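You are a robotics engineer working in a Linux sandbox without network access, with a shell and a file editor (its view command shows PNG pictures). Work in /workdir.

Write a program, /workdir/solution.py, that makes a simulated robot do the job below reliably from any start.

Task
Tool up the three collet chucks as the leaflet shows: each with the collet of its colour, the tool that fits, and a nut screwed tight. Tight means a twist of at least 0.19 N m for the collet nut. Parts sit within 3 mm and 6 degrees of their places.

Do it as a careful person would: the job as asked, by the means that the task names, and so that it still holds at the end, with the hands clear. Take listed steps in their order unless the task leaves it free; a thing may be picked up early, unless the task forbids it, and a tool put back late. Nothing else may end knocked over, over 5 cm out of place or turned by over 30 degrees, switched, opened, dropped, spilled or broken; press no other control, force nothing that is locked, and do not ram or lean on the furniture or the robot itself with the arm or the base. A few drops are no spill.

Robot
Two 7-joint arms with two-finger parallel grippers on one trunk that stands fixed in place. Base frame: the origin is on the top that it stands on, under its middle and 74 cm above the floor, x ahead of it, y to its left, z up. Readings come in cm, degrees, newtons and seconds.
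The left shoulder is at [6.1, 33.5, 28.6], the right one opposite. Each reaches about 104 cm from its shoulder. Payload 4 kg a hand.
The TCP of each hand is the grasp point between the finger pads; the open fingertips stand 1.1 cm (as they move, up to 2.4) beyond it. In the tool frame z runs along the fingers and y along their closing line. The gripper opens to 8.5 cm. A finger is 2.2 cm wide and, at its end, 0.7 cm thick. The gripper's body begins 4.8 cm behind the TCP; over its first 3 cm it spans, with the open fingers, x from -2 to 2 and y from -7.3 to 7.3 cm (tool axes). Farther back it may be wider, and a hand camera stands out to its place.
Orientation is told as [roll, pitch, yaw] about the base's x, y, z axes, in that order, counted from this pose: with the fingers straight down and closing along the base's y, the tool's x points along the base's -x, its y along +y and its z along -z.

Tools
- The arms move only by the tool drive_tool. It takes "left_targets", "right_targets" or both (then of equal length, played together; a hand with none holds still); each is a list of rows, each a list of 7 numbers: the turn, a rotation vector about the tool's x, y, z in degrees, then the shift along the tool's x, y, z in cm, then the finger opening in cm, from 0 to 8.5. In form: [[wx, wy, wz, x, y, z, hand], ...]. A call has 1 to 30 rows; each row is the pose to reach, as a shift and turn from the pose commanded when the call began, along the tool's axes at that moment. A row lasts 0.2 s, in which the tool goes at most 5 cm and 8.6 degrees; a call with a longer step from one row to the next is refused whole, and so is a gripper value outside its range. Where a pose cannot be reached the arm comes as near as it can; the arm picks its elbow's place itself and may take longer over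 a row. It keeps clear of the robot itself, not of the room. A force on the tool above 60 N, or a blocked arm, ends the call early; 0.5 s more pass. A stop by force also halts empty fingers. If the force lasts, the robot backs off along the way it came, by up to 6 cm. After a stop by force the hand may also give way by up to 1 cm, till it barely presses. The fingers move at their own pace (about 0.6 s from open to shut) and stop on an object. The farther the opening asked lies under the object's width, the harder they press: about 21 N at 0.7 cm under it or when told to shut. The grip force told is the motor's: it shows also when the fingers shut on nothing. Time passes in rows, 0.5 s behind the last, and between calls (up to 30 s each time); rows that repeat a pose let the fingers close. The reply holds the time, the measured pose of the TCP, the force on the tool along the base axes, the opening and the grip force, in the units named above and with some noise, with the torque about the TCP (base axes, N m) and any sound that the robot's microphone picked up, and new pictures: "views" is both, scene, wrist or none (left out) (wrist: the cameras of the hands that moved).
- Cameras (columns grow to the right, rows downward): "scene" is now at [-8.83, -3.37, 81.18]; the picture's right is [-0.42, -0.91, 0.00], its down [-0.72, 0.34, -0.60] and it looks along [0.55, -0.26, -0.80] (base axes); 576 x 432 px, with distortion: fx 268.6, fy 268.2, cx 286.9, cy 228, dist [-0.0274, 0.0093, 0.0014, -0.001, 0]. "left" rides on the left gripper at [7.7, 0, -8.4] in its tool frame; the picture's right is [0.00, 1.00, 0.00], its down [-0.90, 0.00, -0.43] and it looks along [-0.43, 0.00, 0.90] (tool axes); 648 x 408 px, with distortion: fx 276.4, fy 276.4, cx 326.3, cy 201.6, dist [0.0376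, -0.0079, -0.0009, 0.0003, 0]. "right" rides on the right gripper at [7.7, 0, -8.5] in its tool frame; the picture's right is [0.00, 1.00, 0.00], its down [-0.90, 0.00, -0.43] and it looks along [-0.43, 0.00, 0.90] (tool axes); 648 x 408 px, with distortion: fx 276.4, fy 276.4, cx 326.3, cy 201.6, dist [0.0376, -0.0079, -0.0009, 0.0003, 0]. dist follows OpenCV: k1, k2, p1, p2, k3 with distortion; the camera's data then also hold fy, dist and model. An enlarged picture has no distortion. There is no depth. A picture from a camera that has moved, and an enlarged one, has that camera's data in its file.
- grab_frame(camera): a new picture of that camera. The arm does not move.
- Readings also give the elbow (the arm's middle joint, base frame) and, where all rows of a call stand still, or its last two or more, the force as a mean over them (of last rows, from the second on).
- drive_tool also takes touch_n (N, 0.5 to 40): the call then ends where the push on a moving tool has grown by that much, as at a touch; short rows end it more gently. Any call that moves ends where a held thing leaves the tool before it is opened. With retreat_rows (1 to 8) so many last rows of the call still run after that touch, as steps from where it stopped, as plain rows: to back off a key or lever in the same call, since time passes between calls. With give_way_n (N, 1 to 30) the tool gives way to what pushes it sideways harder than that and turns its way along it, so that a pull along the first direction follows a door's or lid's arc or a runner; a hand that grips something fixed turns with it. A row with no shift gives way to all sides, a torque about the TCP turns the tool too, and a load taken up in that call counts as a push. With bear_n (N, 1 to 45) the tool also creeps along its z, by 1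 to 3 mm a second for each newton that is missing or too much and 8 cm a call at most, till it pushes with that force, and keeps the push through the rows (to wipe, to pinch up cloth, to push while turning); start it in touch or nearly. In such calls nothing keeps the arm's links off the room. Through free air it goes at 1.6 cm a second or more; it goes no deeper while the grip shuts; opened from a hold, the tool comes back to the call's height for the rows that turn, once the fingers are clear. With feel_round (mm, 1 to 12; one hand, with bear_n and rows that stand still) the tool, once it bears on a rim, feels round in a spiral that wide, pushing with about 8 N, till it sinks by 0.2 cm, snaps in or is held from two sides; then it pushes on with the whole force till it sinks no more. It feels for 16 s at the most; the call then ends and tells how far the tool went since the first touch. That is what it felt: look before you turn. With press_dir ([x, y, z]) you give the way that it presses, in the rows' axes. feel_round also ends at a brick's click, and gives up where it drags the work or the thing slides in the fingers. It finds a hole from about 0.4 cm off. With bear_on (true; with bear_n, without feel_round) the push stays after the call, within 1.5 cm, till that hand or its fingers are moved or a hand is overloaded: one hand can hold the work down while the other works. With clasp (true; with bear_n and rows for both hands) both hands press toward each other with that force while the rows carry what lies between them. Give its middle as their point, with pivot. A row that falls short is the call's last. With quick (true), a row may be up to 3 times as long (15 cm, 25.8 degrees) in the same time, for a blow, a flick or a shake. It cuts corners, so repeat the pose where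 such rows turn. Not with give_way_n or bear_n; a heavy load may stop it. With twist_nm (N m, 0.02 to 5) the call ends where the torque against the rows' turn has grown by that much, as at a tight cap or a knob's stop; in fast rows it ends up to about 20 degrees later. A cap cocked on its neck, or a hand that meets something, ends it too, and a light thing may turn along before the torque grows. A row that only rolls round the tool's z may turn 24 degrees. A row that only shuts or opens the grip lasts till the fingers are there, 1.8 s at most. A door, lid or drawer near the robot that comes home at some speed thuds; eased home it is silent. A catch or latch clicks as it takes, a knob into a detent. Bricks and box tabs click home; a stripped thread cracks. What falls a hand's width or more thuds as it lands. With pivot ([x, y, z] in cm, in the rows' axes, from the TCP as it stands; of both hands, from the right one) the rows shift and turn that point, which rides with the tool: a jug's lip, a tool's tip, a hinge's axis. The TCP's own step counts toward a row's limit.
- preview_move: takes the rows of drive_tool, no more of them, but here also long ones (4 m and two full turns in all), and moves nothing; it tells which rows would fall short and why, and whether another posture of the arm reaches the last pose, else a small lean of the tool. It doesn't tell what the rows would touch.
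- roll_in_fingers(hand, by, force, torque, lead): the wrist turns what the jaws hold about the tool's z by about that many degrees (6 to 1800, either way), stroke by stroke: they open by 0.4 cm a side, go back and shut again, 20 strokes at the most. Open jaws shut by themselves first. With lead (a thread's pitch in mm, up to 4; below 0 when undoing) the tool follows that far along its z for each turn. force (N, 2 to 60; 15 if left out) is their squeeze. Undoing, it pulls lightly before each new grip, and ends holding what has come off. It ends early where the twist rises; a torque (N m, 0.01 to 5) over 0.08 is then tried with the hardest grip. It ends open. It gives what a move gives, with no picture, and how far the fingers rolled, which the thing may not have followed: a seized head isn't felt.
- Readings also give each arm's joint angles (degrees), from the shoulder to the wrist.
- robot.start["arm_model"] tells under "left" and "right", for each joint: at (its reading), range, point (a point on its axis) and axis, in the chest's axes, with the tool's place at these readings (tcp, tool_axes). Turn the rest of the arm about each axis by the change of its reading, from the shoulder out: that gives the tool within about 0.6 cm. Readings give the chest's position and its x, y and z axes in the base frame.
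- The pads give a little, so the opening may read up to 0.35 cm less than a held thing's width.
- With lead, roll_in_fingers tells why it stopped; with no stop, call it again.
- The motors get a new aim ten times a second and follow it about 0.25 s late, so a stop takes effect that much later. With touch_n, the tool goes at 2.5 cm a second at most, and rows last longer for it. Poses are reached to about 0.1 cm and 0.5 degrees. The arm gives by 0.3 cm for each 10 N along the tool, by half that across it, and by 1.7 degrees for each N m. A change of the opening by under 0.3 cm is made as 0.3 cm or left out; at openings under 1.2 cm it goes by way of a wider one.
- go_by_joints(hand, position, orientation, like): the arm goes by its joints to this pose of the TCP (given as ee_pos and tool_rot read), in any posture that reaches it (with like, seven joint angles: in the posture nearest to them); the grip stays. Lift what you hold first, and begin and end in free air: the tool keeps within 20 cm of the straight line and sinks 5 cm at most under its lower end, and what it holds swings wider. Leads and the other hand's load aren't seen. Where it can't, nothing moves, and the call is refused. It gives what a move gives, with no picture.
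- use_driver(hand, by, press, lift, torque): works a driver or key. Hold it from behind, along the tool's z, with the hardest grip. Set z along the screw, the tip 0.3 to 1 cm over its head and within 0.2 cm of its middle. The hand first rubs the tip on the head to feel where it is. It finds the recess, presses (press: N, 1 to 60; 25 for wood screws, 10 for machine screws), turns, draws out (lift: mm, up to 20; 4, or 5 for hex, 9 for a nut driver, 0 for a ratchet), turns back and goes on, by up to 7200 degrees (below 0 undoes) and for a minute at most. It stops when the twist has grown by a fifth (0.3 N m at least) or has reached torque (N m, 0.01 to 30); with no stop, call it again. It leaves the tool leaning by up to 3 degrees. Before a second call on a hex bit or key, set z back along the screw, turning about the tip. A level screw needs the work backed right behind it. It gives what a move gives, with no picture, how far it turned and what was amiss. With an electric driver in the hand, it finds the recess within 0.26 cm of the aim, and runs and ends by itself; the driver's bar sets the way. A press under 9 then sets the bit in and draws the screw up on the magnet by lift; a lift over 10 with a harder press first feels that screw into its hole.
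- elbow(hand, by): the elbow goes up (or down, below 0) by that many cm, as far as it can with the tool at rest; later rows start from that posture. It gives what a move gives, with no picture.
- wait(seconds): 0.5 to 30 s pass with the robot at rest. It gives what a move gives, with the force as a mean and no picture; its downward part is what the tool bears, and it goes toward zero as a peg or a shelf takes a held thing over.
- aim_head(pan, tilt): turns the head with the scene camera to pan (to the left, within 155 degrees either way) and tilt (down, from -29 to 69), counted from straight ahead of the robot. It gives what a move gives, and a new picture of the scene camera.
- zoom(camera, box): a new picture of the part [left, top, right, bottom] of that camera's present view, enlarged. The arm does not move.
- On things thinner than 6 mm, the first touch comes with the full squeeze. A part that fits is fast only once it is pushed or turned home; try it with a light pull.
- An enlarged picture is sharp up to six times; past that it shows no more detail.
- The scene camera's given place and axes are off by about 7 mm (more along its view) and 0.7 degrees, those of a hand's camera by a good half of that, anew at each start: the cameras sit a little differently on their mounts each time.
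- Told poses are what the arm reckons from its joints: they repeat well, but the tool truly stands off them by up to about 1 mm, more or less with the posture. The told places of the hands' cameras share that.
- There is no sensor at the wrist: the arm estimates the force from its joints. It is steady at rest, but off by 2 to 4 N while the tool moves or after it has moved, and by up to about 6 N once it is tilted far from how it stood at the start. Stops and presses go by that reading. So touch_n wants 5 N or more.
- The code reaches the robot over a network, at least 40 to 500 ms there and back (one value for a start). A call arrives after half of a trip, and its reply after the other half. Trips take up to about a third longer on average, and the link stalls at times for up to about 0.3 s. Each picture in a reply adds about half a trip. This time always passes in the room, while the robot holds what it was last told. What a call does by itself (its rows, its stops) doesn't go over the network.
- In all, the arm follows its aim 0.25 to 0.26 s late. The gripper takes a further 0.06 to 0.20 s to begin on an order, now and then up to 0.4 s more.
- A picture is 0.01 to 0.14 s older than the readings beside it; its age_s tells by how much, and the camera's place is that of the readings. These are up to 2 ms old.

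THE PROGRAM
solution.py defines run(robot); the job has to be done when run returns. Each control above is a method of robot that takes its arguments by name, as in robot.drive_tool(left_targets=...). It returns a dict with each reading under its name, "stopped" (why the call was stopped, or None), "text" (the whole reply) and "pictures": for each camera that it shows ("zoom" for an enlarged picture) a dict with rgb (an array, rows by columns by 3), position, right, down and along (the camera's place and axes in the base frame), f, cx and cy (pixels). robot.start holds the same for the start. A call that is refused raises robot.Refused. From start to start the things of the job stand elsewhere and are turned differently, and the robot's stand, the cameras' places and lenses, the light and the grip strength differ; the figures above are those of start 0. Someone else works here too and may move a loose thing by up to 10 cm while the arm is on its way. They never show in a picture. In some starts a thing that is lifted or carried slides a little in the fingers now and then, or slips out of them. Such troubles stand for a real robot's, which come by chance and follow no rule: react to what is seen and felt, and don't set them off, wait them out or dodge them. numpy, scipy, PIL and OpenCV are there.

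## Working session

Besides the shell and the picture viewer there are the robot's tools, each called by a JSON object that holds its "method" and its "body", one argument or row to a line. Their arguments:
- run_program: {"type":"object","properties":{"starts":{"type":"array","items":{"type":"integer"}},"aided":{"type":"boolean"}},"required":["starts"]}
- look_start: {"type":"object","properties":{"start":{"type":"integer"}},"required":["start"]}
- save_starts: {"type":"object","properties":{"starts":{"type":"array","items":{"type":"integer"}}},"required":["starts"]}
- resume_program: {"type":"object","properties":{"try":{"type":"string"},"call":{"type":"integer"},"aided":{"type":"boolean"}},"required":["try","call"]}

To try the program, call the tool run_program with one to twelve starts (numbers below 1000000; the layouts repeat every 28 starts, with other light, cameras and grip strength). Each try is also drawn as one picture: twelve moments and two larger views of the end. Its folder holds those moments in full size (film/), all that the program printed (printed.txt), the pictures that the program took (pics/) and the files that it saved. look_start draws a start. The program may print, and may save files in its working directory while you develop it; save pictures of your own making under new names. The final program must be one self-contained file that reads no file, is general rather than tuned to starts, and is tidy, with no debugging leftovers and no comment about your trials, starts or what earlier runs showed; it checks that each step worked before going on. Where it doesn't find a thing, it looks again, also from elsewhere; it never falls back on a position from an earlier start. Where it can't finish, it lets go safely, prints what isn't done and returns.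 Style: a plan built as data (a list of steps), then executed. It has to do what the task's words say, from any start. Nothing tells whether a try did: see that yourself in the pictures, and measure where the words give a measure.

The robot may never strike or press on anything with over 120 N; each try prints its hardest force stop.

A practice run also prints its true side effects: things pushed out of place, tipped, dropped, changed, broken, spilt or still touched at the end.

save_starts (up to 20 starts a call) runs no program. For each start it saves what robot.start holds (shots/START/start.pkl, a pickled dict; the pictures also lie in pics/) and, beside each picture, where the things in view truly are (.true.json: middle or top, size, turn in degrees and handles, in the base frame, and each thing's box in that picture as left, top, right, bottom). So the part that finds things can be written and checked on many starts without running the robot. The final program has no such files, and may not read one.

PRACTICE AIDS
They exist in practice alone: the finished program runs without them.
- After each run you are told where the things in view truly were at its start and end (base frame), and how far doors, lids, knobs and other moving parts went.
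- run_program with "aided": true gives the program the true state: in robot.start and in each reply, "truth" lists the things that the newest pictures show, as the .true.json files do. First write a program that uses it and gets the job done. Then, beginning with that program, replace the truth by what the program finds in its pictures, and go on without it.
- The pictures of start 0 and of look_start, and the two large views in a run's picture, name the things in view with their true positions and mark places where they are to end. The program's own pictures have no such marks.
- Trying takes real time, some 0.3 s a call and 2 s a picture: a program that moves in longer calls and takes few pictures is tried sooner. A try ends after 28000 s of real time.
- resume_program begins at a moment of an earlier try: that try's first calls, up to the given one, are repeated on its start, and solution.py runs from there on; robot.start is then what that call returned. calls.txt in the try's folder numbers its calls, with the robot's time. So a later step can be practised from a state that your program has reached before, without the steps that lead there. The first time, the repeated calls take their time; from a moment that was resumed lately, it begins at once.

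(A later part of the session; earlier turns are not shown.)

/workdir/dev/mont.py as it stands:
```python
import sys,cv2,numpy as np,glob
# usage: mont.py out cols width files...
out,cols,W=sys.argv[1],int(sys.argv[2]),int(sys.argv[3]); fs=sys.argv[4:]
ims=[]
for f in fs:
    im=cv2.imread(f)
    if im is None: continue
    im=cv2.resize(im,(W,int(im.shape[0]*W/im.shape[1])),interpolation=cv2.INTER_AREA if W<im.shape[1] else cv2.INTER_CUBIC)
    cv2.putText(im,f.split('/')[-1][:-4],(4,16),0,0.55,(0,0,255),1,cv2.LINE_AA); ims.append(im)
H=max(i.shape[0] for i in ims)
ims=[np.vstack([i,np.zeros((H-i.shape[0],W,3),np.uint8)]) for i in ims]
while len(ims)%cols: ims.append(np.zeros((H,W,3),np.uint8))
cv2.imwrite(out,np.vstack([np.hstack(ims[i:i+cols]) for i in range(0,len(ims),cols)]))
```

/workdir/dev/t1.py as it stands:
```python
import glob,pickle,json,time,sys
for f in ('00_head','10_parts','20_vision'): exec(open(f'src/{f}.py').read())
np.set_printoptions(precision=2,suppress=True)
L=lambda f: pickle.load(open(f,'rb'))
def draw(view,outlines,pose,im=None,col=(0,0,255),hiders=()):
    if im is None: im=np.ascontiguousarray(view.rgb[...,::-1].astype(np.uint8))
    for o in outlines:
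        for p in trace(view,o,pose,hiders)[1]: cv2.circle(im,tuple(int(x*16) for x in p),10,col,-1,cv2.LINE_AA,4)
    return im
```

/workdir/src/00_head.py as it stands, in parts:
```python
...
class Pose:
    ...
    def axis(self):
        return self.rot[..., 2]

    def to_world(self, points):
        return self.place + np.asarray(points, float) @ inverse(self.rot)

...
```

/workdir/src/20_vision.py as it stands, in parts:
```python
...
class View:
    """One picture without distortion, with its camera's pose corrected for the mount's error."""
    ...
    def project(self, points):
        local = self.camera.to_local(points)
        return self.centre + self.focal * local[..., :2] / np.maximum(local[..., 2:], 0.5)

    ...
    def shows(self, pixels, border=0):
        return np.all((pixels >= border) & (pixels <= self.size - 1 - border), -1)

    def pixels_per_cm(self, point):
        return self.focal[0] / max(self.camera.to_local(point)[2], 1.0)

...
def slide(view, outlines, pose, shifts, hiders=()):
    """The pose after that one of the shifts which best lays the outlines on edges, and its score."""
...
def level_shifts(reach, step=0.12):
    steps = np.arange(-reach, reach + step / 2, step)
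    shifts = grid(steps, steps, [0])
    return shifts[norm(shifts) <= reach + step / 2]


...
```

View /workdir/start0/pics/000_scene.png

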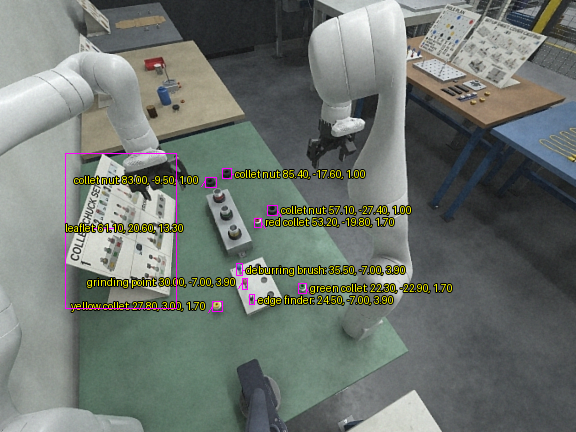

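View /workdir/pics/a.png

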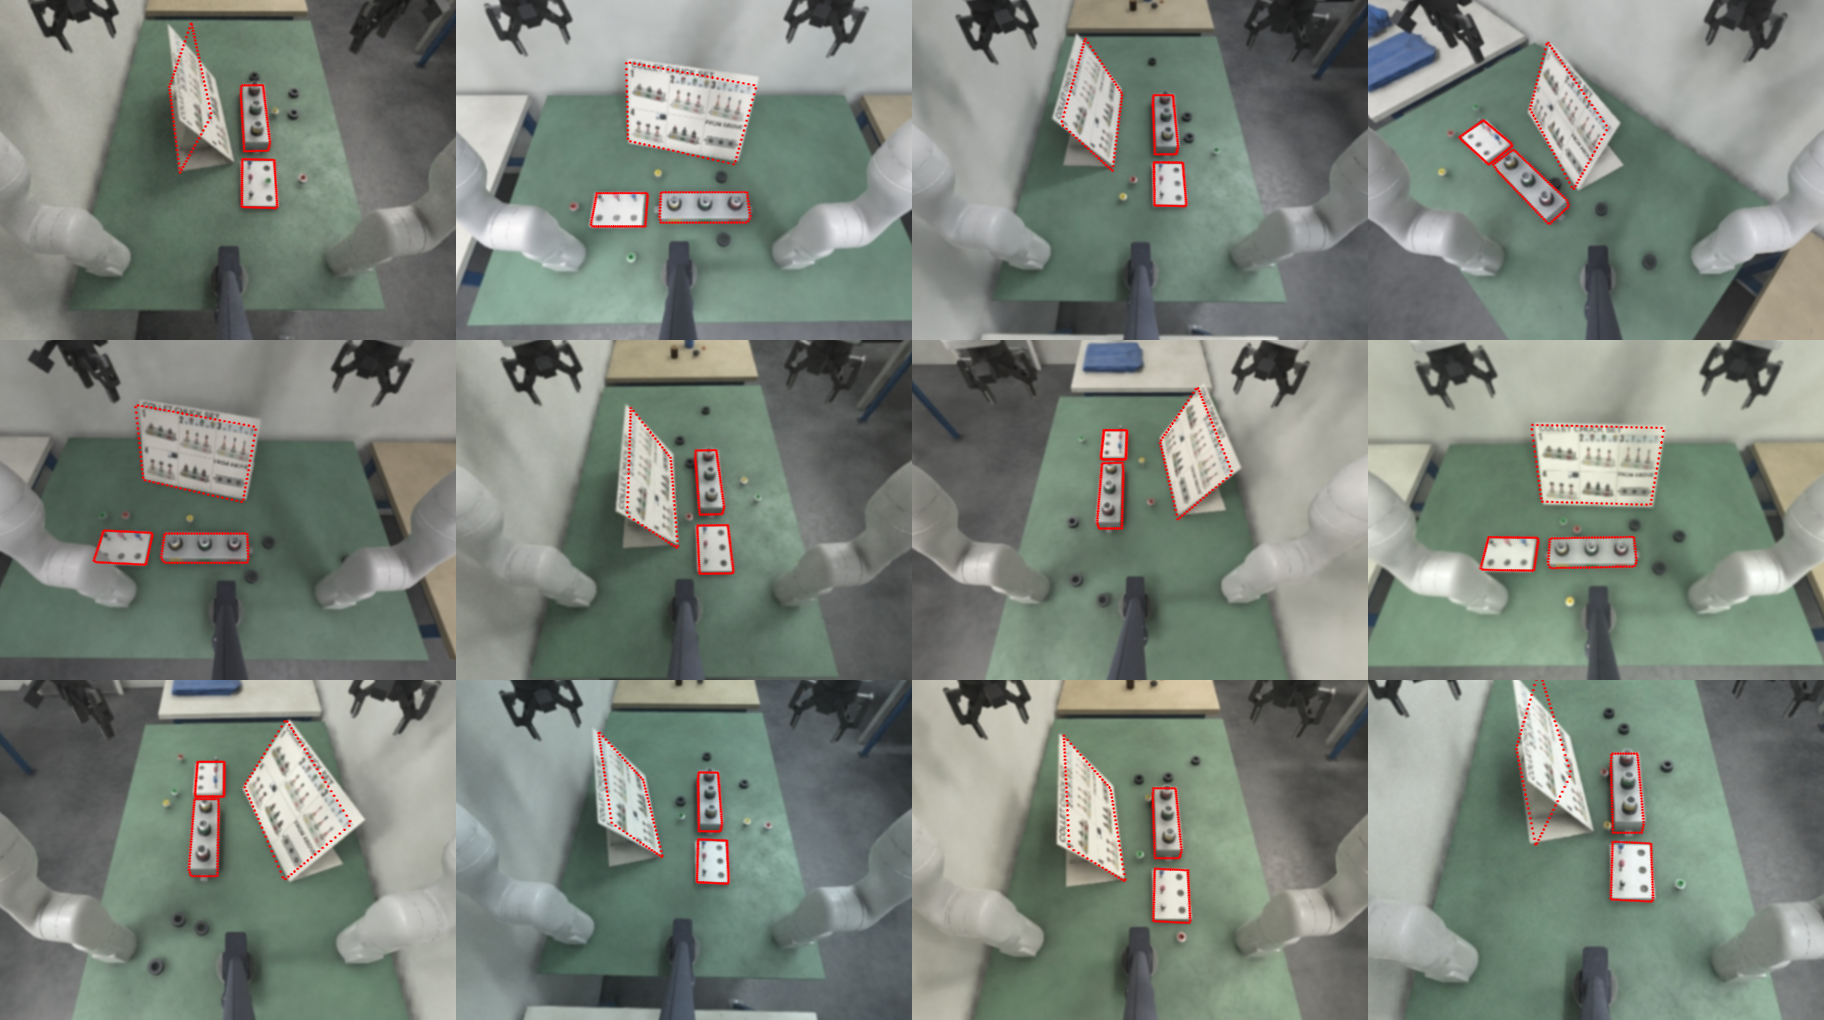

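```bash
cd /workdir; cat runs/007_start0/solution.py | tail -40; cat runs/005_start0/solution.py | tail -28; cat runs/009_start0/solution.py | tail -48; python3 - <<'E'
import pickle
for f in ('007_start0/c00','009_start0/t_above','011_start1/t11'):
    d=pickle.load(open(f'/workdir/runs/{f}.pkl','rb')); print(f,d['rgb'].shape,{k:v for k,v in d.items() if k not in('rgb','read')})
E
python3 dev/mont.py pics/a.png 4 450 runs/009_start0/{held_c,c_above,c_in,held_t,t_above,t_in,held_n,n_above,n_on,n_done}.png runs/007_start0/{c00,c03}.png
```

```text
        W=tr(U@turn(q4[...,None]*np.array([0,1.,0])))@R@s.tool.T
        q=np.concatenate([zyz(U,f2),q4[...,None],zyz(W,f6)],-1)
        return q*np.sign(s.axes[:,1]+s.axes[:,2])
def ik(ch,p,R,q0,sws=(0,10,-10,20,-20,30,-30,45,-45)):
    best=None
    for sw in sws:
      for f2 in (0,1):
        for f6 in (0,1):
            q,e=ch.refine(ch.seed(np.array(p,float),R,np.radians(sw),f2,f6),np.array(p,float),R)
            if e<0.05 and (q>ch.lo+0.1).all() and (q<ch.hi-0.1).all():
                c=abs(sw)*0.1+np.abs(q[[0,2,4]]).sum()
                if best is None or c<best[0]: best=(c,q)
    return best[1]
def gj(b,h,p,R):
    ch=Chain(b.r.start,h); q=ik(ch,p,R,None)
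    print('want',np.degrees(q).round(1))
    b.call('go_by_joints',hand=h,position=[float(x) for x in p],orientation=[float(x) for x in to_rpy(R)],like=[float(x) for x in np.degrees(q)])
    b.show(h,'gj')
    print('   fk',ch.forward(np.radians(b.last[h+'_joint angles']))[0].round(2))
def run(robot):
    b=B(robot); h='right'
    gj(b,'left',[40,25,45],rpy([0,0,90]))
    gj(b,h,[42,-8,40],rpy([0,0,90]))
    gj(b,h,[42,0,62],rpy([0,-40,90])@np.eye(3))
    r=b.call('aim_head',pan=0,tilt=25); b.pic_scene=r['pictures']['scene']; b.keep('sc',b.pic_scene)
    Rt=Rot.from_euler('y',-25,degrees=True).as_matrix()
    for n,R in (('a',rpy([0,0,90])),('b',rpy([0,0,170]))):
        gj(b,h,[40,0,45],R)
        for g in ([8.5] if n=='a' else [8.5,6.5,5.2,4.2,3.3,2.5,1.5,0]):
            b.fingers(h,g); b.show(h)
            b.zoom_at('scene',[40,0,51],20,'g%s_%02d'%(n,g*10))
            if n=='b': b.shot(h,'own%02d'%(g*10))
        b.fingers(h,8.5)
        b.zoom_at('scene',[40,0,62],45,'G%s'%n)
    # calibration views
    i=0
    for p,a in [([57,-10,20],[0,0,160]),([55,-10,20],[0,0,220]),([55,-10,20],[0,0,300]),([57,-10,17],[0,0,60]),([55,-12,17],[0,-25,120]),([55,-12,17],[15,15,90]),([55,-12,17],[0,-25,45]),([53,-10,28],[0,0,45])]:
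        try: gj(b,h,p,rpy(a)); b.shot(h,'c%02d'%i)
        except Exception as e: print('EXC',e)
        i+=1
        else:
            p=s.r.start['pictures'][cam]; q,R=s.pose(cam)
            q0=np.array(s.r.start[cam+'_ee_pos']); Rs=rpy(s.r.start[cam+'_tool_rot'])
            C=q+R@Rs.T@(p['position']-q0); A=np.array([p['right'],p['down'],p['along']])@Rs@R.T
        c=A@(np.array(P)-C); u=p['cx']+p['f']*c[0]/c[2]; v=p['cy']+p['f']*c[1]/c[2]
        hw=p['f']*size/2/c[2]; H,W=p['rgb'].shape[:2]
        box=[max(0,u-hw),max(0,v-hw),min(W,u+hw),min(H,v+hw)]
        r=s.call('zoom',camera=cam,box=[int(x) for x in box]); z=r['pictures']['zoom']; s.keep(name,z); 
        return z
def run(robot):
    b=B(robot); h='right'
    print(robot.start['truth'])
    b.move(h,[45,-25,28],rpy([0,0,0])); b.show(h)
    for i,(p,yaw) in enumerate([([57,-10,20],0),([57,-10,20],90),([57,-10,20],-90)]):
        if i==0: b.move('left',[40,15,42])
        b.move(h,p,rpy([0,0,yaw]) ) if i<2 else (b.move(h,p,rpy([0,0,0])),b.move(h,p,rpy([0,0,yaw])))
        b.show(h,'v%d'%i); b.shot(h,'v%d'%i)
        for j,x in enumerate([48.5,57,65.5]): b.zoom_at(h,[x,-10,9],8,'v%d_%d'%(i,j))
    # side views
    b.move(h,[50,-25,20],rpy([0,0,0]))
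    b.move(h,[50,-25,20],rpy([0,0,90]))
    R=rpy([0,0,90])@Rot.from_euler('y',0,degrees=True).as_matrix()
    b.move(h,[55,-25,10],rpy([0,-30,90])); b.show(h,'side'); b.shot(h,'s0')
    b.zoom_at(h,[57,-10,7.5],9,'s0_c'); b.zoom_at(h,[53.2,-19.8,1.7],6,'s0_col')
    b.move(h,[30,-20,12],rpy([0,-30,90])); b.move(h,[30,-20,6],rpy([0,-30,90])); b.show(h,'side'); b.shot(h,'s1')
    for j,x in enumerate([24.5,30,35.5]): b.zoom_at(h,[x,-7,4.5],9,'s1_%d'%j)
    b.move(h,[30,-20,16],rpy([0,0,90])); b.move(h,[57.1,-27.4,16],rpy([0,0,0]));b.move(h,[57.1,-27.4,6]); b.shot(h,'n0'); b.zoom_at(h,[57.1,-27.4,1],6,'n0_z');b.zoom_at(h,[53.2,-19.8,1.7],6,'n0_c')
    b.move(h,[57.1,-27.4,25])
        e=u*np.cos(be)+n*np.sin(be); x=u*np.sin(be)-n*np.cos(be)
        U=np.stack([x,np.cross(e,x),e],-1)
        W=tr(U@turn(q4[...,None]*np.array([0,1.,0])))@R@s.tool.T
        q=np.concatenate([zyz(U,f2),q4[...,None],zyz(W,f6)],-1)
        return q*np.sign(s.axes[:,1]+s.axes[:,2])
def ik(ch,p,R,q0,sws=(0,10,-10,20,-20,30,-30,45,-45)):
    best=None
    for sw in sws:
      for f2 in (0,1):
        for f6 in (0,1):
            q,e=ch.refine(ch.seed(np.array(p,float),R,np.radians(sw),f2,f6),np.array(p,float),R)
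            if e<0.05 and (q>ch.lo+0.1).all() and (q<ch.hi-0.1).all():
                c=abs(sw)*0.1+np.abs(q[[0,2,4]]).sum()
                if best is None or c<best[0]: best=(c,q)
    return best[1]
def gj(b,h,p,R):
    ch=Chain(b.r.start,h); q=ik(ch,p,R,None)
    print('want',np.degrees(q).round(1))
    b.call('go_by_joints',hand=h,position=[float(x) for x in p],orientation=[float(x) for x in to_rpy(R)],like=[float(x) for x in np.degrees(q)])
    b.show(h,'gj')
    print('   fk',ch.forward(np.radians(b.last[h+'_joint angles']))[0].round(2))
def tru(b,cam):
    r=b.call('grab_frame',camera=cam)
    print('   TRUTH',[(t['name'],t['centre'],t['tilt'],t['yaw']) for t in r['truth'] if t['centre'][2]>4.5 and t['name']!='leaflet'])
def run(robot):
    b=B(robot); h='right'; ch=Chain(robot.start,h)
    gj(b,'left',[30,25,45],rpy([0,0,90]))
    R=rpy([0,0,90]); C=[67.5,-10]
    def mv(p,**k):
        b.move(h,p,R,**k); b.show(h,'mv')
    def fg(g): b.fingers(h,g); b.show(h,'fg')
    P=[53.2,-19.8]
    gj(b,h,P+[16],R); fg(4.2); mv(P+[4.2]); fg(0); mv(P+[16])
    b.zoom_at(h,P+[14],7,'held_c')
    gj(b,h,C+[16],R); mv(C+[13.5]); b.zoom_at(h,C+[10],7,'c_above'); mv(C+[10.5],touch_n=6,step=0.5); tru(b,h); fg(4); mv(C+[16]); tru(b,h);b.zoom_at(h,C+[10],7,'c_in')
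    fg(0); mv(C+[14]); mv(C+[12],touch_n=10,step=0.3); 
    b.call('drive_tool',right_targets=[[0,0,0,0,0,0,0]]*8,bear_n=25); b.show(h,'bear'); mv(C+[20]); fg(4); tru(b,h)
    P=[24.5,-7]
    R=rpy([0,0,120]); gj(b,h,P+[22],R); mv(P+[7.3]); fg(0); mv(P+[22]); b.zoom_at(h,P+[19],7,'held_t');tru(b,h)
    R=rpy([0,0,90]); gj(b,h,C+[22],R); mv(C+[18]); b.zoom_at(h,C+[12],7,'t_above'); mv(C+[12.5],touch_n=6,step=0.3); tru(b,h)
    b.call('drive_tool',right_targets=[[0,0,0,0,0,0,0]]*8,bear_n=15); b.show(h,'bear'); tru(b,h); fg(4); mv(C+[20]); tru(b,h); b.zoom_at(h,C+[12],7,'t_in')
    P=[57.1,-27.4]
    fg(6); gj(b,h,P+[22],R); mv(P+[2.7]); fg(0); mv(P+[22]); b.zoom_at(h,P+[20],7,'held_n');tru(b,h)
    gj(b,h,C+[22],R); mv(C+[18]); b.zoom_at(h,C+[15],7,'n_above'); mv(C+[10.5],touch_n=6,step=0.4); tru(b,h);  b.zoom_at(h,C+[11],7,'n_on')
    for i in range(2):
        r=b.call('roll_in_fingers',hand=h,by=1080,force=20,torque=0.3,lead=1.5); b.show(h,'roll'); print({k:v for k,v in r.items() if not k.startswith(('left','right','text','pict','truth','chest','head'))}); tru(b,h)
        
    fg(6); mv(C+[20]); b.zoom_at(h,C+[11],7,'n_done');tru(b,h)
007_start0/c00 (408, 648, 3) {'position': array([ 64.33, -12.63,  28.41]), 'right': array([-0.3381, -0.9412, -0.0011]), 'down': array([-0.8486,  0.3043,  0.4327]), 'along': array([-0.4069,  0.1472, -0.9015]), 'f': 276.4, 'cx': 326.3, 'cy': 201.6, 'fy': 276.4, 'dist': array([ 0.0376, -0.0079, -0.0009,  0.0003,  0.    ]), 'model': 'radial', 'age_s': 0.033}
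009_start0/t_above (411, 648, 3) {'position': array([ 67.53, -17.67,  26.41]), 'right': array([-1.0e+00, -6.0e-04, -1.1e-03]), 'down': array([-0.0011,  0.9027,  0.4303]), 'along': array([ 7.000e-04,  4.303e-01, -9.027e-01]), 'f': 955.3, 'cx': 323.3, 'cy': 167.5, 'age_s': 0.025}
011_start1/t11 (435, 576, 3) {'position': array([-8.940e+00, -1.000e-02,  8.022e+01]), 'right': array([-0.0015, -1.    ,  0.    ]), 'down': array([-0.8668,  0.0013, -0.4987]), 'along': array([ 4.987e-01, -7.000e-04, -8.668e-01]), 'f': 868.0, 'cx': 284.0, 'cy': 224.4, 'age_s': 0.131}
```

View /workdir/pics/a.png

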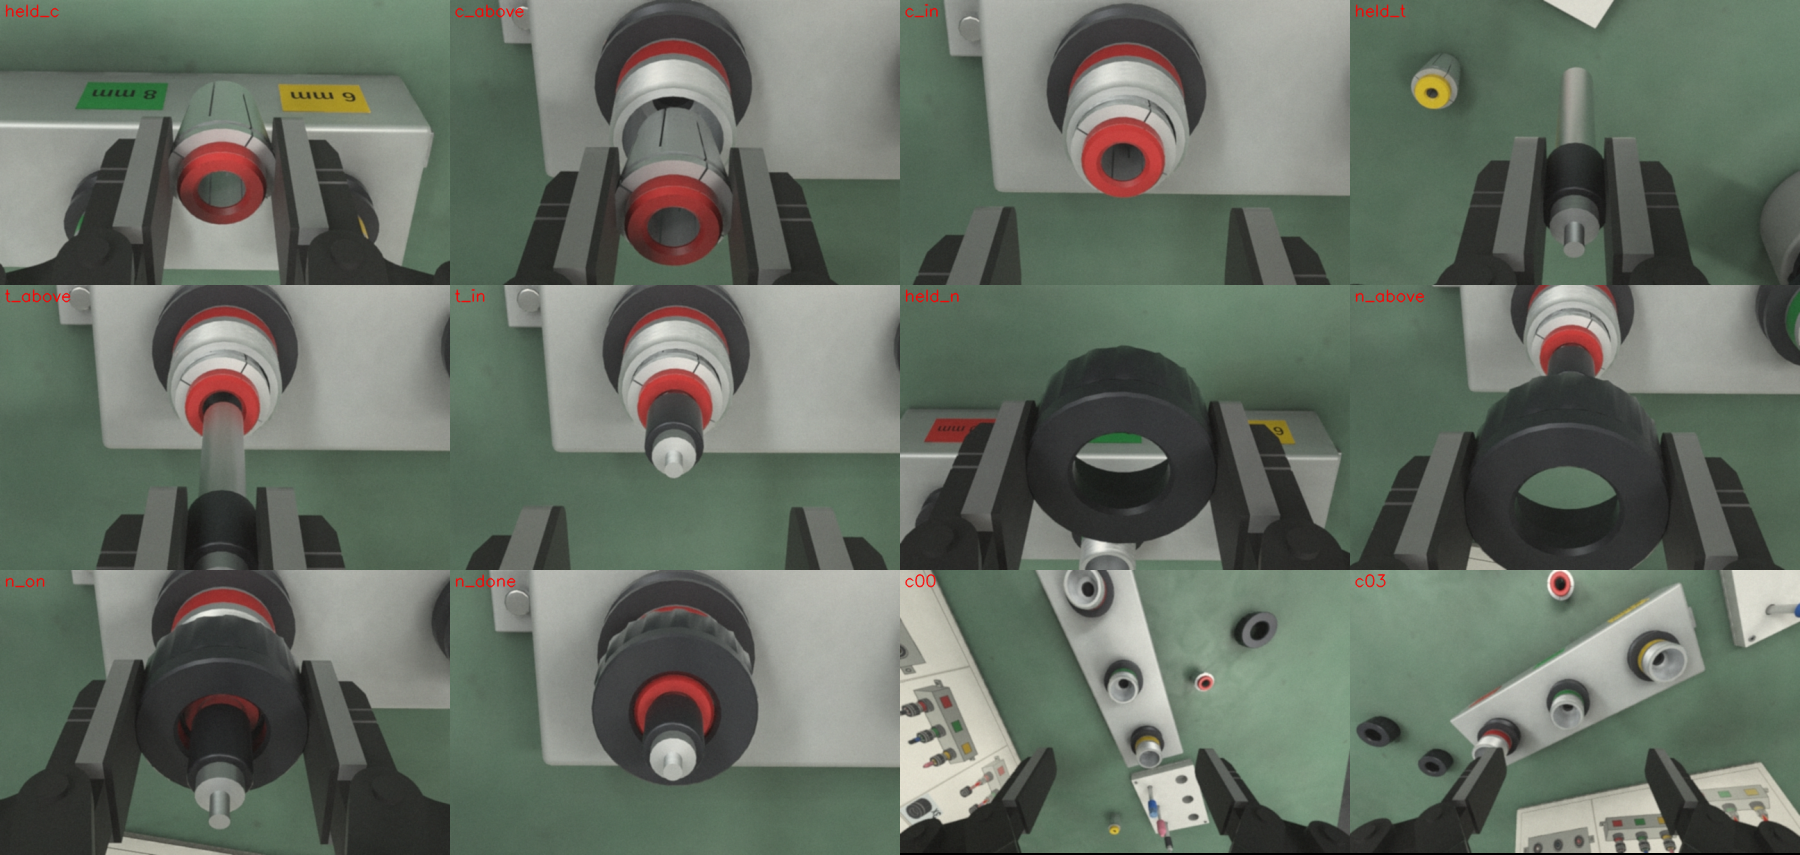

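```bash
cd /workdir; cat > dev/t3.py <<'E'
exec(open('dev/t1.py').read())
C=np.array([[48.5,-10,6.4],[58,-10,6.4],[67.5,-10,6.4]])
err=np.zeros(6)
views=[View(L(f),err) for f in sorted(glob.glob('runs/007_start0/c0*.pkl'))]
print(len(views))
S=[];ims=[]
for v in views:
    im=None
    for i,c in enumerate(C):
        if not v.shows(v.project(c),20): continue
        p,sc=slide(v,FLANGE,Pose(c),level_shifts(1.5))
        p,f=fit([v],FLANGE,p,[1,1,.01,0,0,0])
        print(i,(p.place-c),round(sc,2),np.round(f,2))
        im=draw(v,FLANGE,p,im)
        if f[0]>0.6: S.append((v,i,v.project(p.place)))
def res(x):
    err[:]=x[:6]; c=C+np.pad(x[6:].reshape(3,2),((0,0),(0,1)))
    return np.concatenate([(v.project(c[i])-px)/v.pixels_per_cm(c[i])/0.04 for v,i,px in S]+[x[:3]/0.4,x[3:6]/(0.4*DEG),x[6:]/3])
r=least_squares(res,np.zeros(12),loss='soft_l1'); e=res(r.x)
print(r.x[:3],r.x[3:6]/DEG,r.x[6:],(e[:-12]*0.4).round(1))
print('sd',np.sqrt(np.diag(np.linalg.inv(r.jac.T@r.jac))).round(4))
np.save('dev/err0.npy',r.x[:6])
E
python3 dev/t3.py
```

```text
8
0 [-0.08  0.1   0.  ] 0.89 [1.]
1 [0.07 0.06 0.  ] 0.91 [1.]
2 [0.2  0.05 0.  ] 0.9 [1.]
0 [-0.09  0.07  0.  ] 0.88 [0.98]
1 [0.06 0.06 0.  ] 0.87 [0.85]
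2 [ 0.21 -0.07  0.  ] 0.73 [0.73]
0 [-0.11  0.06  0.  ] 0.86 [0.87]
1 [ 0.05 -0.01  0.  ] 0.88 [0.87]
2 [ 0.24 -0.06  0.  ] 0.87 [0.95]
0 [-0.09  0.09  0.  ] 0.91 [1.]
1 [0.1  0.05 0.  ] 0.91 [1.]
2 [ 0.28 -0.    0.  ] 0.85 [1.]
0 [-0.12  0.13  0.  ] 0.87 [1.]
1 [0.13 0.1  0.  ] 0.86 [1.]
2 [0.31 0.16 0.  ] 0.61 [0.72]
0 [0.02 0.13 0.  ] 0.9 [1.]
1 [0.17 0.1  0.  ] 0.81 [0.91]
2 [0.31 0.07 0.  ] 0.88 [1.]
0 [-0.09  0.08  0.  ] 0.78 [0.8]
1 [0.14 0.04 0.  ] 0.83 [1.]
2 [ 0.31 -0.01  0.  ] 0.87 [1.]
0 [-0.13 -0.02  0.  ] 0.94 [1.]
1 [-0.01 -0.07  0.  ] 0.93 [1.]
2 [ 0.06 -0.13 -0.  ] 0.92 [1.]
[ 0.09 -0.26  0.24] [-0.52 -0.12 -0.24] [-0.02  0.03  0.05  0.03  0.09  0.02] [ 0.1  0.  -0.   0.3 -0.  -0.2 -0.2  0.1  0.1  0.3 -0.  -0.5 -0.3  0.4
  0.1  0.  -0.2 -0.2  0.   0.2 -0.2  0.2  0.2 -0.2  0.  -0.2  0.1 -0.
 -0.3 -0.9  0.1 -0.   0.   0.   0.3 -0.1  0.1  0.2  0.1 -0.2  0.3 -0.7
 -0.1  0.3 -0.1  0.4  0.   0.3]
sd [0.05 0.05 0.07 0.   0.   0.   0.03 0.03 0.02 0.02 0.04 0.04]
```

```bash
cd /workdir; cat > dev/t4.py <<'E'
exec(open('dev/t1.py').read())
err=np.load('dev/err0.npy')
ims=[]
Y,G,R_=[TOOLS[c] for c in ('yellow','green','red')]
cases=[('009_start0/c_in',COLLETS['red'],[67.5,-10,7.2]),('009_start0/c_above',COLLETS['red'],[67.5,-10,9.3]),('009_start0/held_t',R_,[24.5,-7,15.1]),('009_start0/t_in',R_,[67.5,-10,6.6]),
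('009_start0/n_above',NUT,[67.5,-10,15.3]),('009_start0/n_on',NUT,[67.5,-10,9.2]),('009_start0/n_done',NUT,[67.5,-10,8.6]),('005_start0/n0_z',NUT,[57.1,-27.4,0]),
('005_start0/s0_col',COLLETS['red'],[53.2,-19.8,0]),('005_start0/s1_0',R_,[24.5,-7,.4]),('005_start0/s1_1',Y,[30,-7,.4]),('005_start0/s1_2',G,[35.5,-7,.4])]
for f,k,c in cases:
    v=View(L('runs/'+f+'.pkl'),err); c=np.array(c,float); t0=time.time()
    p,sc=slide(v,k.outlines,Pose(c),level_shifts(.8))
    p,fo=fit([v],k.outlines,p,[1,1,.3,.03,.03,0])
    print(f,k.name,p.place-c,(p.axis[:2]/DEG),round(sc,2),np.round(fo,2),'%.2fs'%(time.time()-t0),'ppcm %.0f'%v.pixels_per_cm(c))
    im=draw(v,k.outlines,p)
    m=v.project(p.to_world([0,0,k.length/2])).astype(int); im=cv2.copyMakeBorder(im,300,300,300,300,0)[m[1]+300-220:m[1]+300+220,m[0]+300-220:m[0]+300+220]
    ims.append(im)
cv2.imwrite('pics/a.png',np.vstack([np.hstack(ims[i:i+4]) for i in range(0,12,4)]))
E
python3 dev/t4.py
```

```text
009_start0/c_in red collet [ 0.07  0.11 -0.21] [0.17 0.35] 1.19 [0.98 0.28] 0.02s ppcm 51
009_start0/c_above red collet [-0.03  0.18 -0.11] [ 0.51 -0.64] 1.11 [0.74 0.84] 0.01s ppcm 57
009_start0/held_t edge finder [-0.1   0.09 -0.14] [-0.04  0.19] 1.52 [0.78 0.45 0.9  0.95] 0.03s ppcm 47
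009_start0/t_in edge finder [-0.08 -0.67  0.14] [-0.34  0.02] 1.46 [0.38 0.38 0.21 0.31] 0.03s ppcm 46
009_start0/n_above nut [ 0.07 -0.15  0.37] [ 0.48 -1.33] 0.62 [0.48 0.59] 0.02s ppcm 61
009_start0/n_on nut [0.   0.02 0.1 ] [ 0.77 -1.04] 0.57 [0.51 0.55] 0.01s ppcm 53
009_start0/n_done nut [ 0.01  0.1  -0.1 ] [-1.29  0.83] 0.78 [0.6  0.48] 0.01s ppcm 53
005_start0/n0_z nut [0.09 0.01 0.1 ] [-1.85  0.14] 1.13 [0.79 0.51] 0.01s ppcm 66
005_start0/s0_col red collet [-0.08  0.29 -0.09] [ 0.23 -1.22] 1.15 [0.98 0.66] 0.01s ppcm 66
005_start0/s1_0 edge finder [-0.05  0.16  0.05] [-0.1   0.99] 1.51 [0.94 0.45 0.85 0.56] 0.03s ppcm 43
005_start0/s1_1 grinding point [0.   0.14 0.13] [0.08 0.41] 1.14 [0.91 0.38] 0.01s ppcm 42
005_start0/s1_2 deburring brush [0.17 0.61 0.04] [-0.06 -0.06] 1.12 [0.9  0.47] 0.02s ppcm 42
```

View /workdir/pics/a.png

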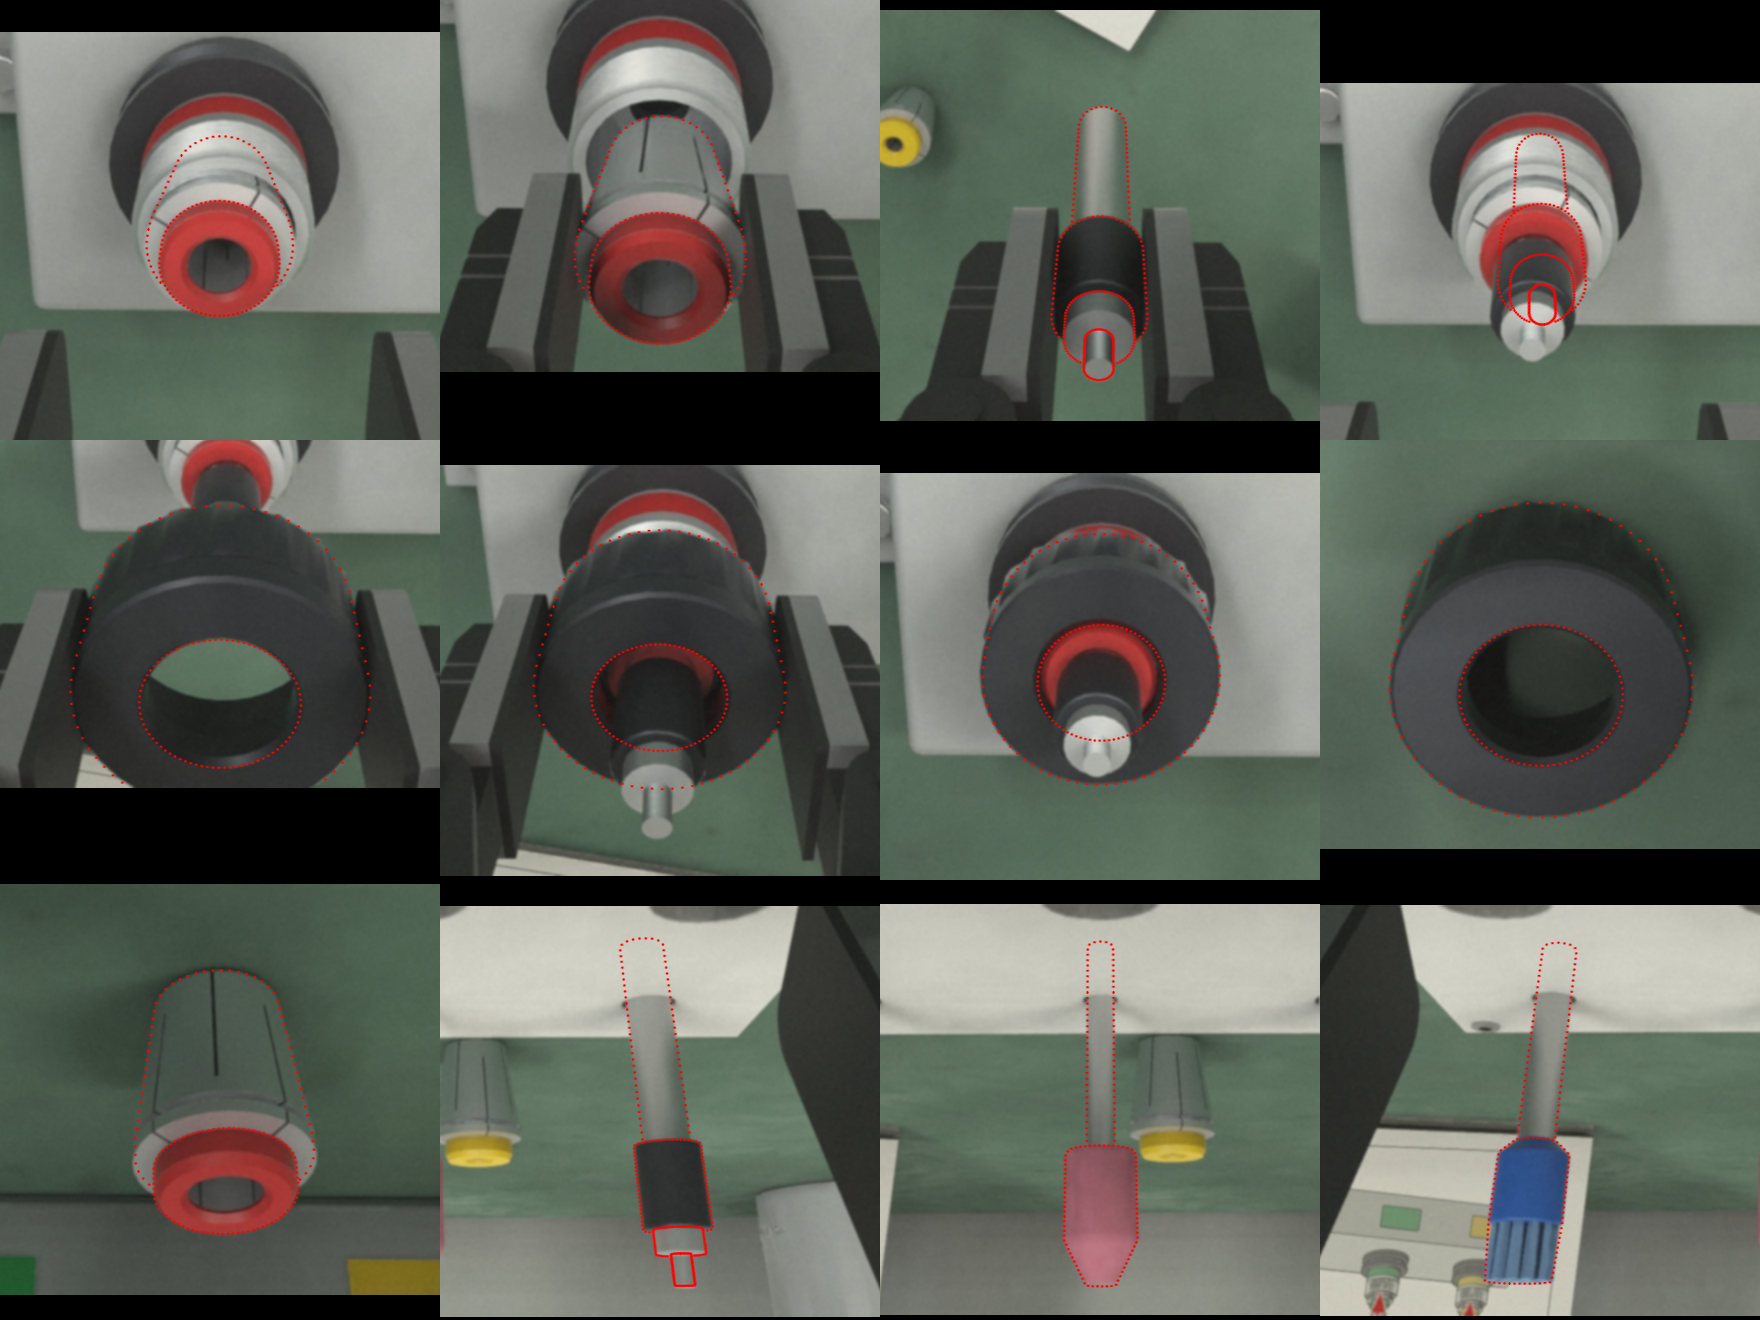

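```bash
cd /workdir; python3 dev/mont.py pics/a.png 3 600 runs/007_start0/{Ga,Gb,ga_85,gb_85,gb_42,gb_15}.png; ls pics; python3 - <<'E'
import pickle,numpy as np
for s in range(28):
    d=pickle.load(open(f'/workdir/shots/{s}/start.pkl','rb'))
    o=[]
    for h,y in(('left',33.5),('right',-33.5)):
        p=np.array(d[h+'_ee_pos']); v=p[:2]-[6.1,y]; o+=[h[0],'r%.0f h%.0f z%.0f'%(np.hypot(*v),np.degrees(np.arctan2(v[1],v[0])),p[2]),np.round(d[h+'_joint angles']).astype(int).tolist()]
    print(s,*o)
E
```

```text
a.png
m0.png
m1.png
m2.png
z.png
0 l r56 h-31 z28 [15, 40, -33, 60, 20, 85, 137] r r41 h-13 z28 [27, 21, 58, 95, -19, 74, -146]
1 l r55 h-29 z30 [17, 36, -24, 61, 13, 86, 142] r r39 h-19 z34 [20, 13, 51, 90, -10, 81, -148]
2 l r54 h-28 z32 [15, 35, -26, 60, 14, 88, 143] r r39 h5 z31 [-45, 36, -86, 90, 36, 88, 139]
3 l r55 h-30 z32 [19, 36, -22, 56, 13, 90, 143] r r38 h3 z30 [-49, 39, -90, 94, 39, 87, 136]
4 l r40 h-24 z28 [-4, 17, -35, 95, 10, 71, 147] r r43 h11 z29 [-32, 33, -70, 87, 31, 82, 140]
5 l r46 h-32 z28 [12, 24, -28, 84, 12, 75, 138] r r39 h4 z29 [-47, 39, -89, 94, 39, 87, 136]
6 l r43 h-29 z30 [6, 20, -32, 85, 11, 78, 142] r r36 h18 z37 [-40, 18, -77, 87, 18, 89, 144]
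7 l r49 h-35 z37 [23, 25, -21, 63, 9, 93, 139] r r39 h5 z31 [-46, 36, -86, 90, 36, 88, 139]
8 l r46 h-32 z31 [18, 23, -21, 80, 8, 79, 141] r r43 h-16 z36 [27, 26, 71, 79, -24, 92, -139]
9 l r40 h-40 z39 [45, 11, 7, 80, -1, 89, 143] r r39 h5 z31 [-46, 37, -88, 91, 37, 88, 138]
10 l r45 h-31 z31 [9, 23, -32, 81, 12, 79, 139] r r32 h12 z36 [119, -30, 73, 98, 28, 91, 132]
11 l r39 h-4 z29 [-48, 30, -77, 94, 30, 80, 146] r r47 h33 z30 [19, 23, -20, 79, 8, 79, 141]
12 l r40 h-40 z37 [28, 13, -16, 81, 3, 86, 137] r r39 h5 z33 [-46, 34, -86, 88, 34, 89, 141]
13 l r36 h28 z37 [-3, 6, 29, 90, -3, 85, -148] r r48 h49 z37 [50, 23, 3, 66, -1, 92, 132]
14 l r54 h-28 z29 [13, 36, -29, 63, 17, 84, 141] r r41 h-12 z35 [37, 25, 77, 84, -24, 90, -141]
15 l r40 h14 z37 [28, 17, 58, 83, -14, 88, -150] r r48 h35 z37 [26, 24, -14, 66, 6, 91, 141]
16 l r54 h-28 z33 [14, 35, -30, 58, 16, 91, 142] r r40 h-2 z31 [49, 26, 77, 93, -25, 82, -149]
17 l r43 h-28 z34 [3, 19, -35, 81, 11, 84, 143] r r40 h7 z37 [-41, 28, -76, 80, 27, 92, 148]
18 l r43 h-29 z34 [7, 19, -30, 79, 10, 84, 143] r r40 h5 z33 [-45, 34, -85, 88, 34, 89, 140]
19 l r37 h-37 z35 [16, 9, -24, 89, 4, 83, 140] r r42 h10 z28 [-35, 36, -75, 90, 35, 82, 137]
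20 l r40 h-6 z32 [-30, 18, -48, 89, 14, 79, 161] r r47 h34 z37 [22, 23, -20, 66, 8, 92, 141]
21 l r39 h-39 z37 [25, 11, -16, 83, 3, 87, 139] r r41 h7 z36 [-38, 27, -72, 81, 26, 90, 148]
22 l r48 h-35 z38 [28, 24, -11, 64, 4, 92, 142] r r35 h-4 z34 [112, -37, 75, 97, 36, 94, 142]
23 l r33 h-32 z37 [12, 3, -20, 92, 1, 85, 148] r r37 h19 z37 [-35, 20, -74, 85, 19, 89, 141]
24 l r56 h-31 z29 [20, 37, -22, 59, 13, 86, 142] r r33 h14 z37 [121, -27, 76, 94, 26, 93, 135]
25 l r38 h20 z37 [26, 14, 61, 86, -12, 87, -145] r r44 h45 z32 [40, 18, -5, 82, 2, 80, 134]
26 l r43 h-28 z31 [9, 19, -26, 85, 8, 78, 145] r r39 h5 z34 [-46, 33, -84, 86, 32, 90, 142]
27 l r54 h-28 z30 [14, 35, -26, 63, 15, 85, 142] r r27 h4 z38 [92, -24, 59, 100, 21, 93, 146]
```

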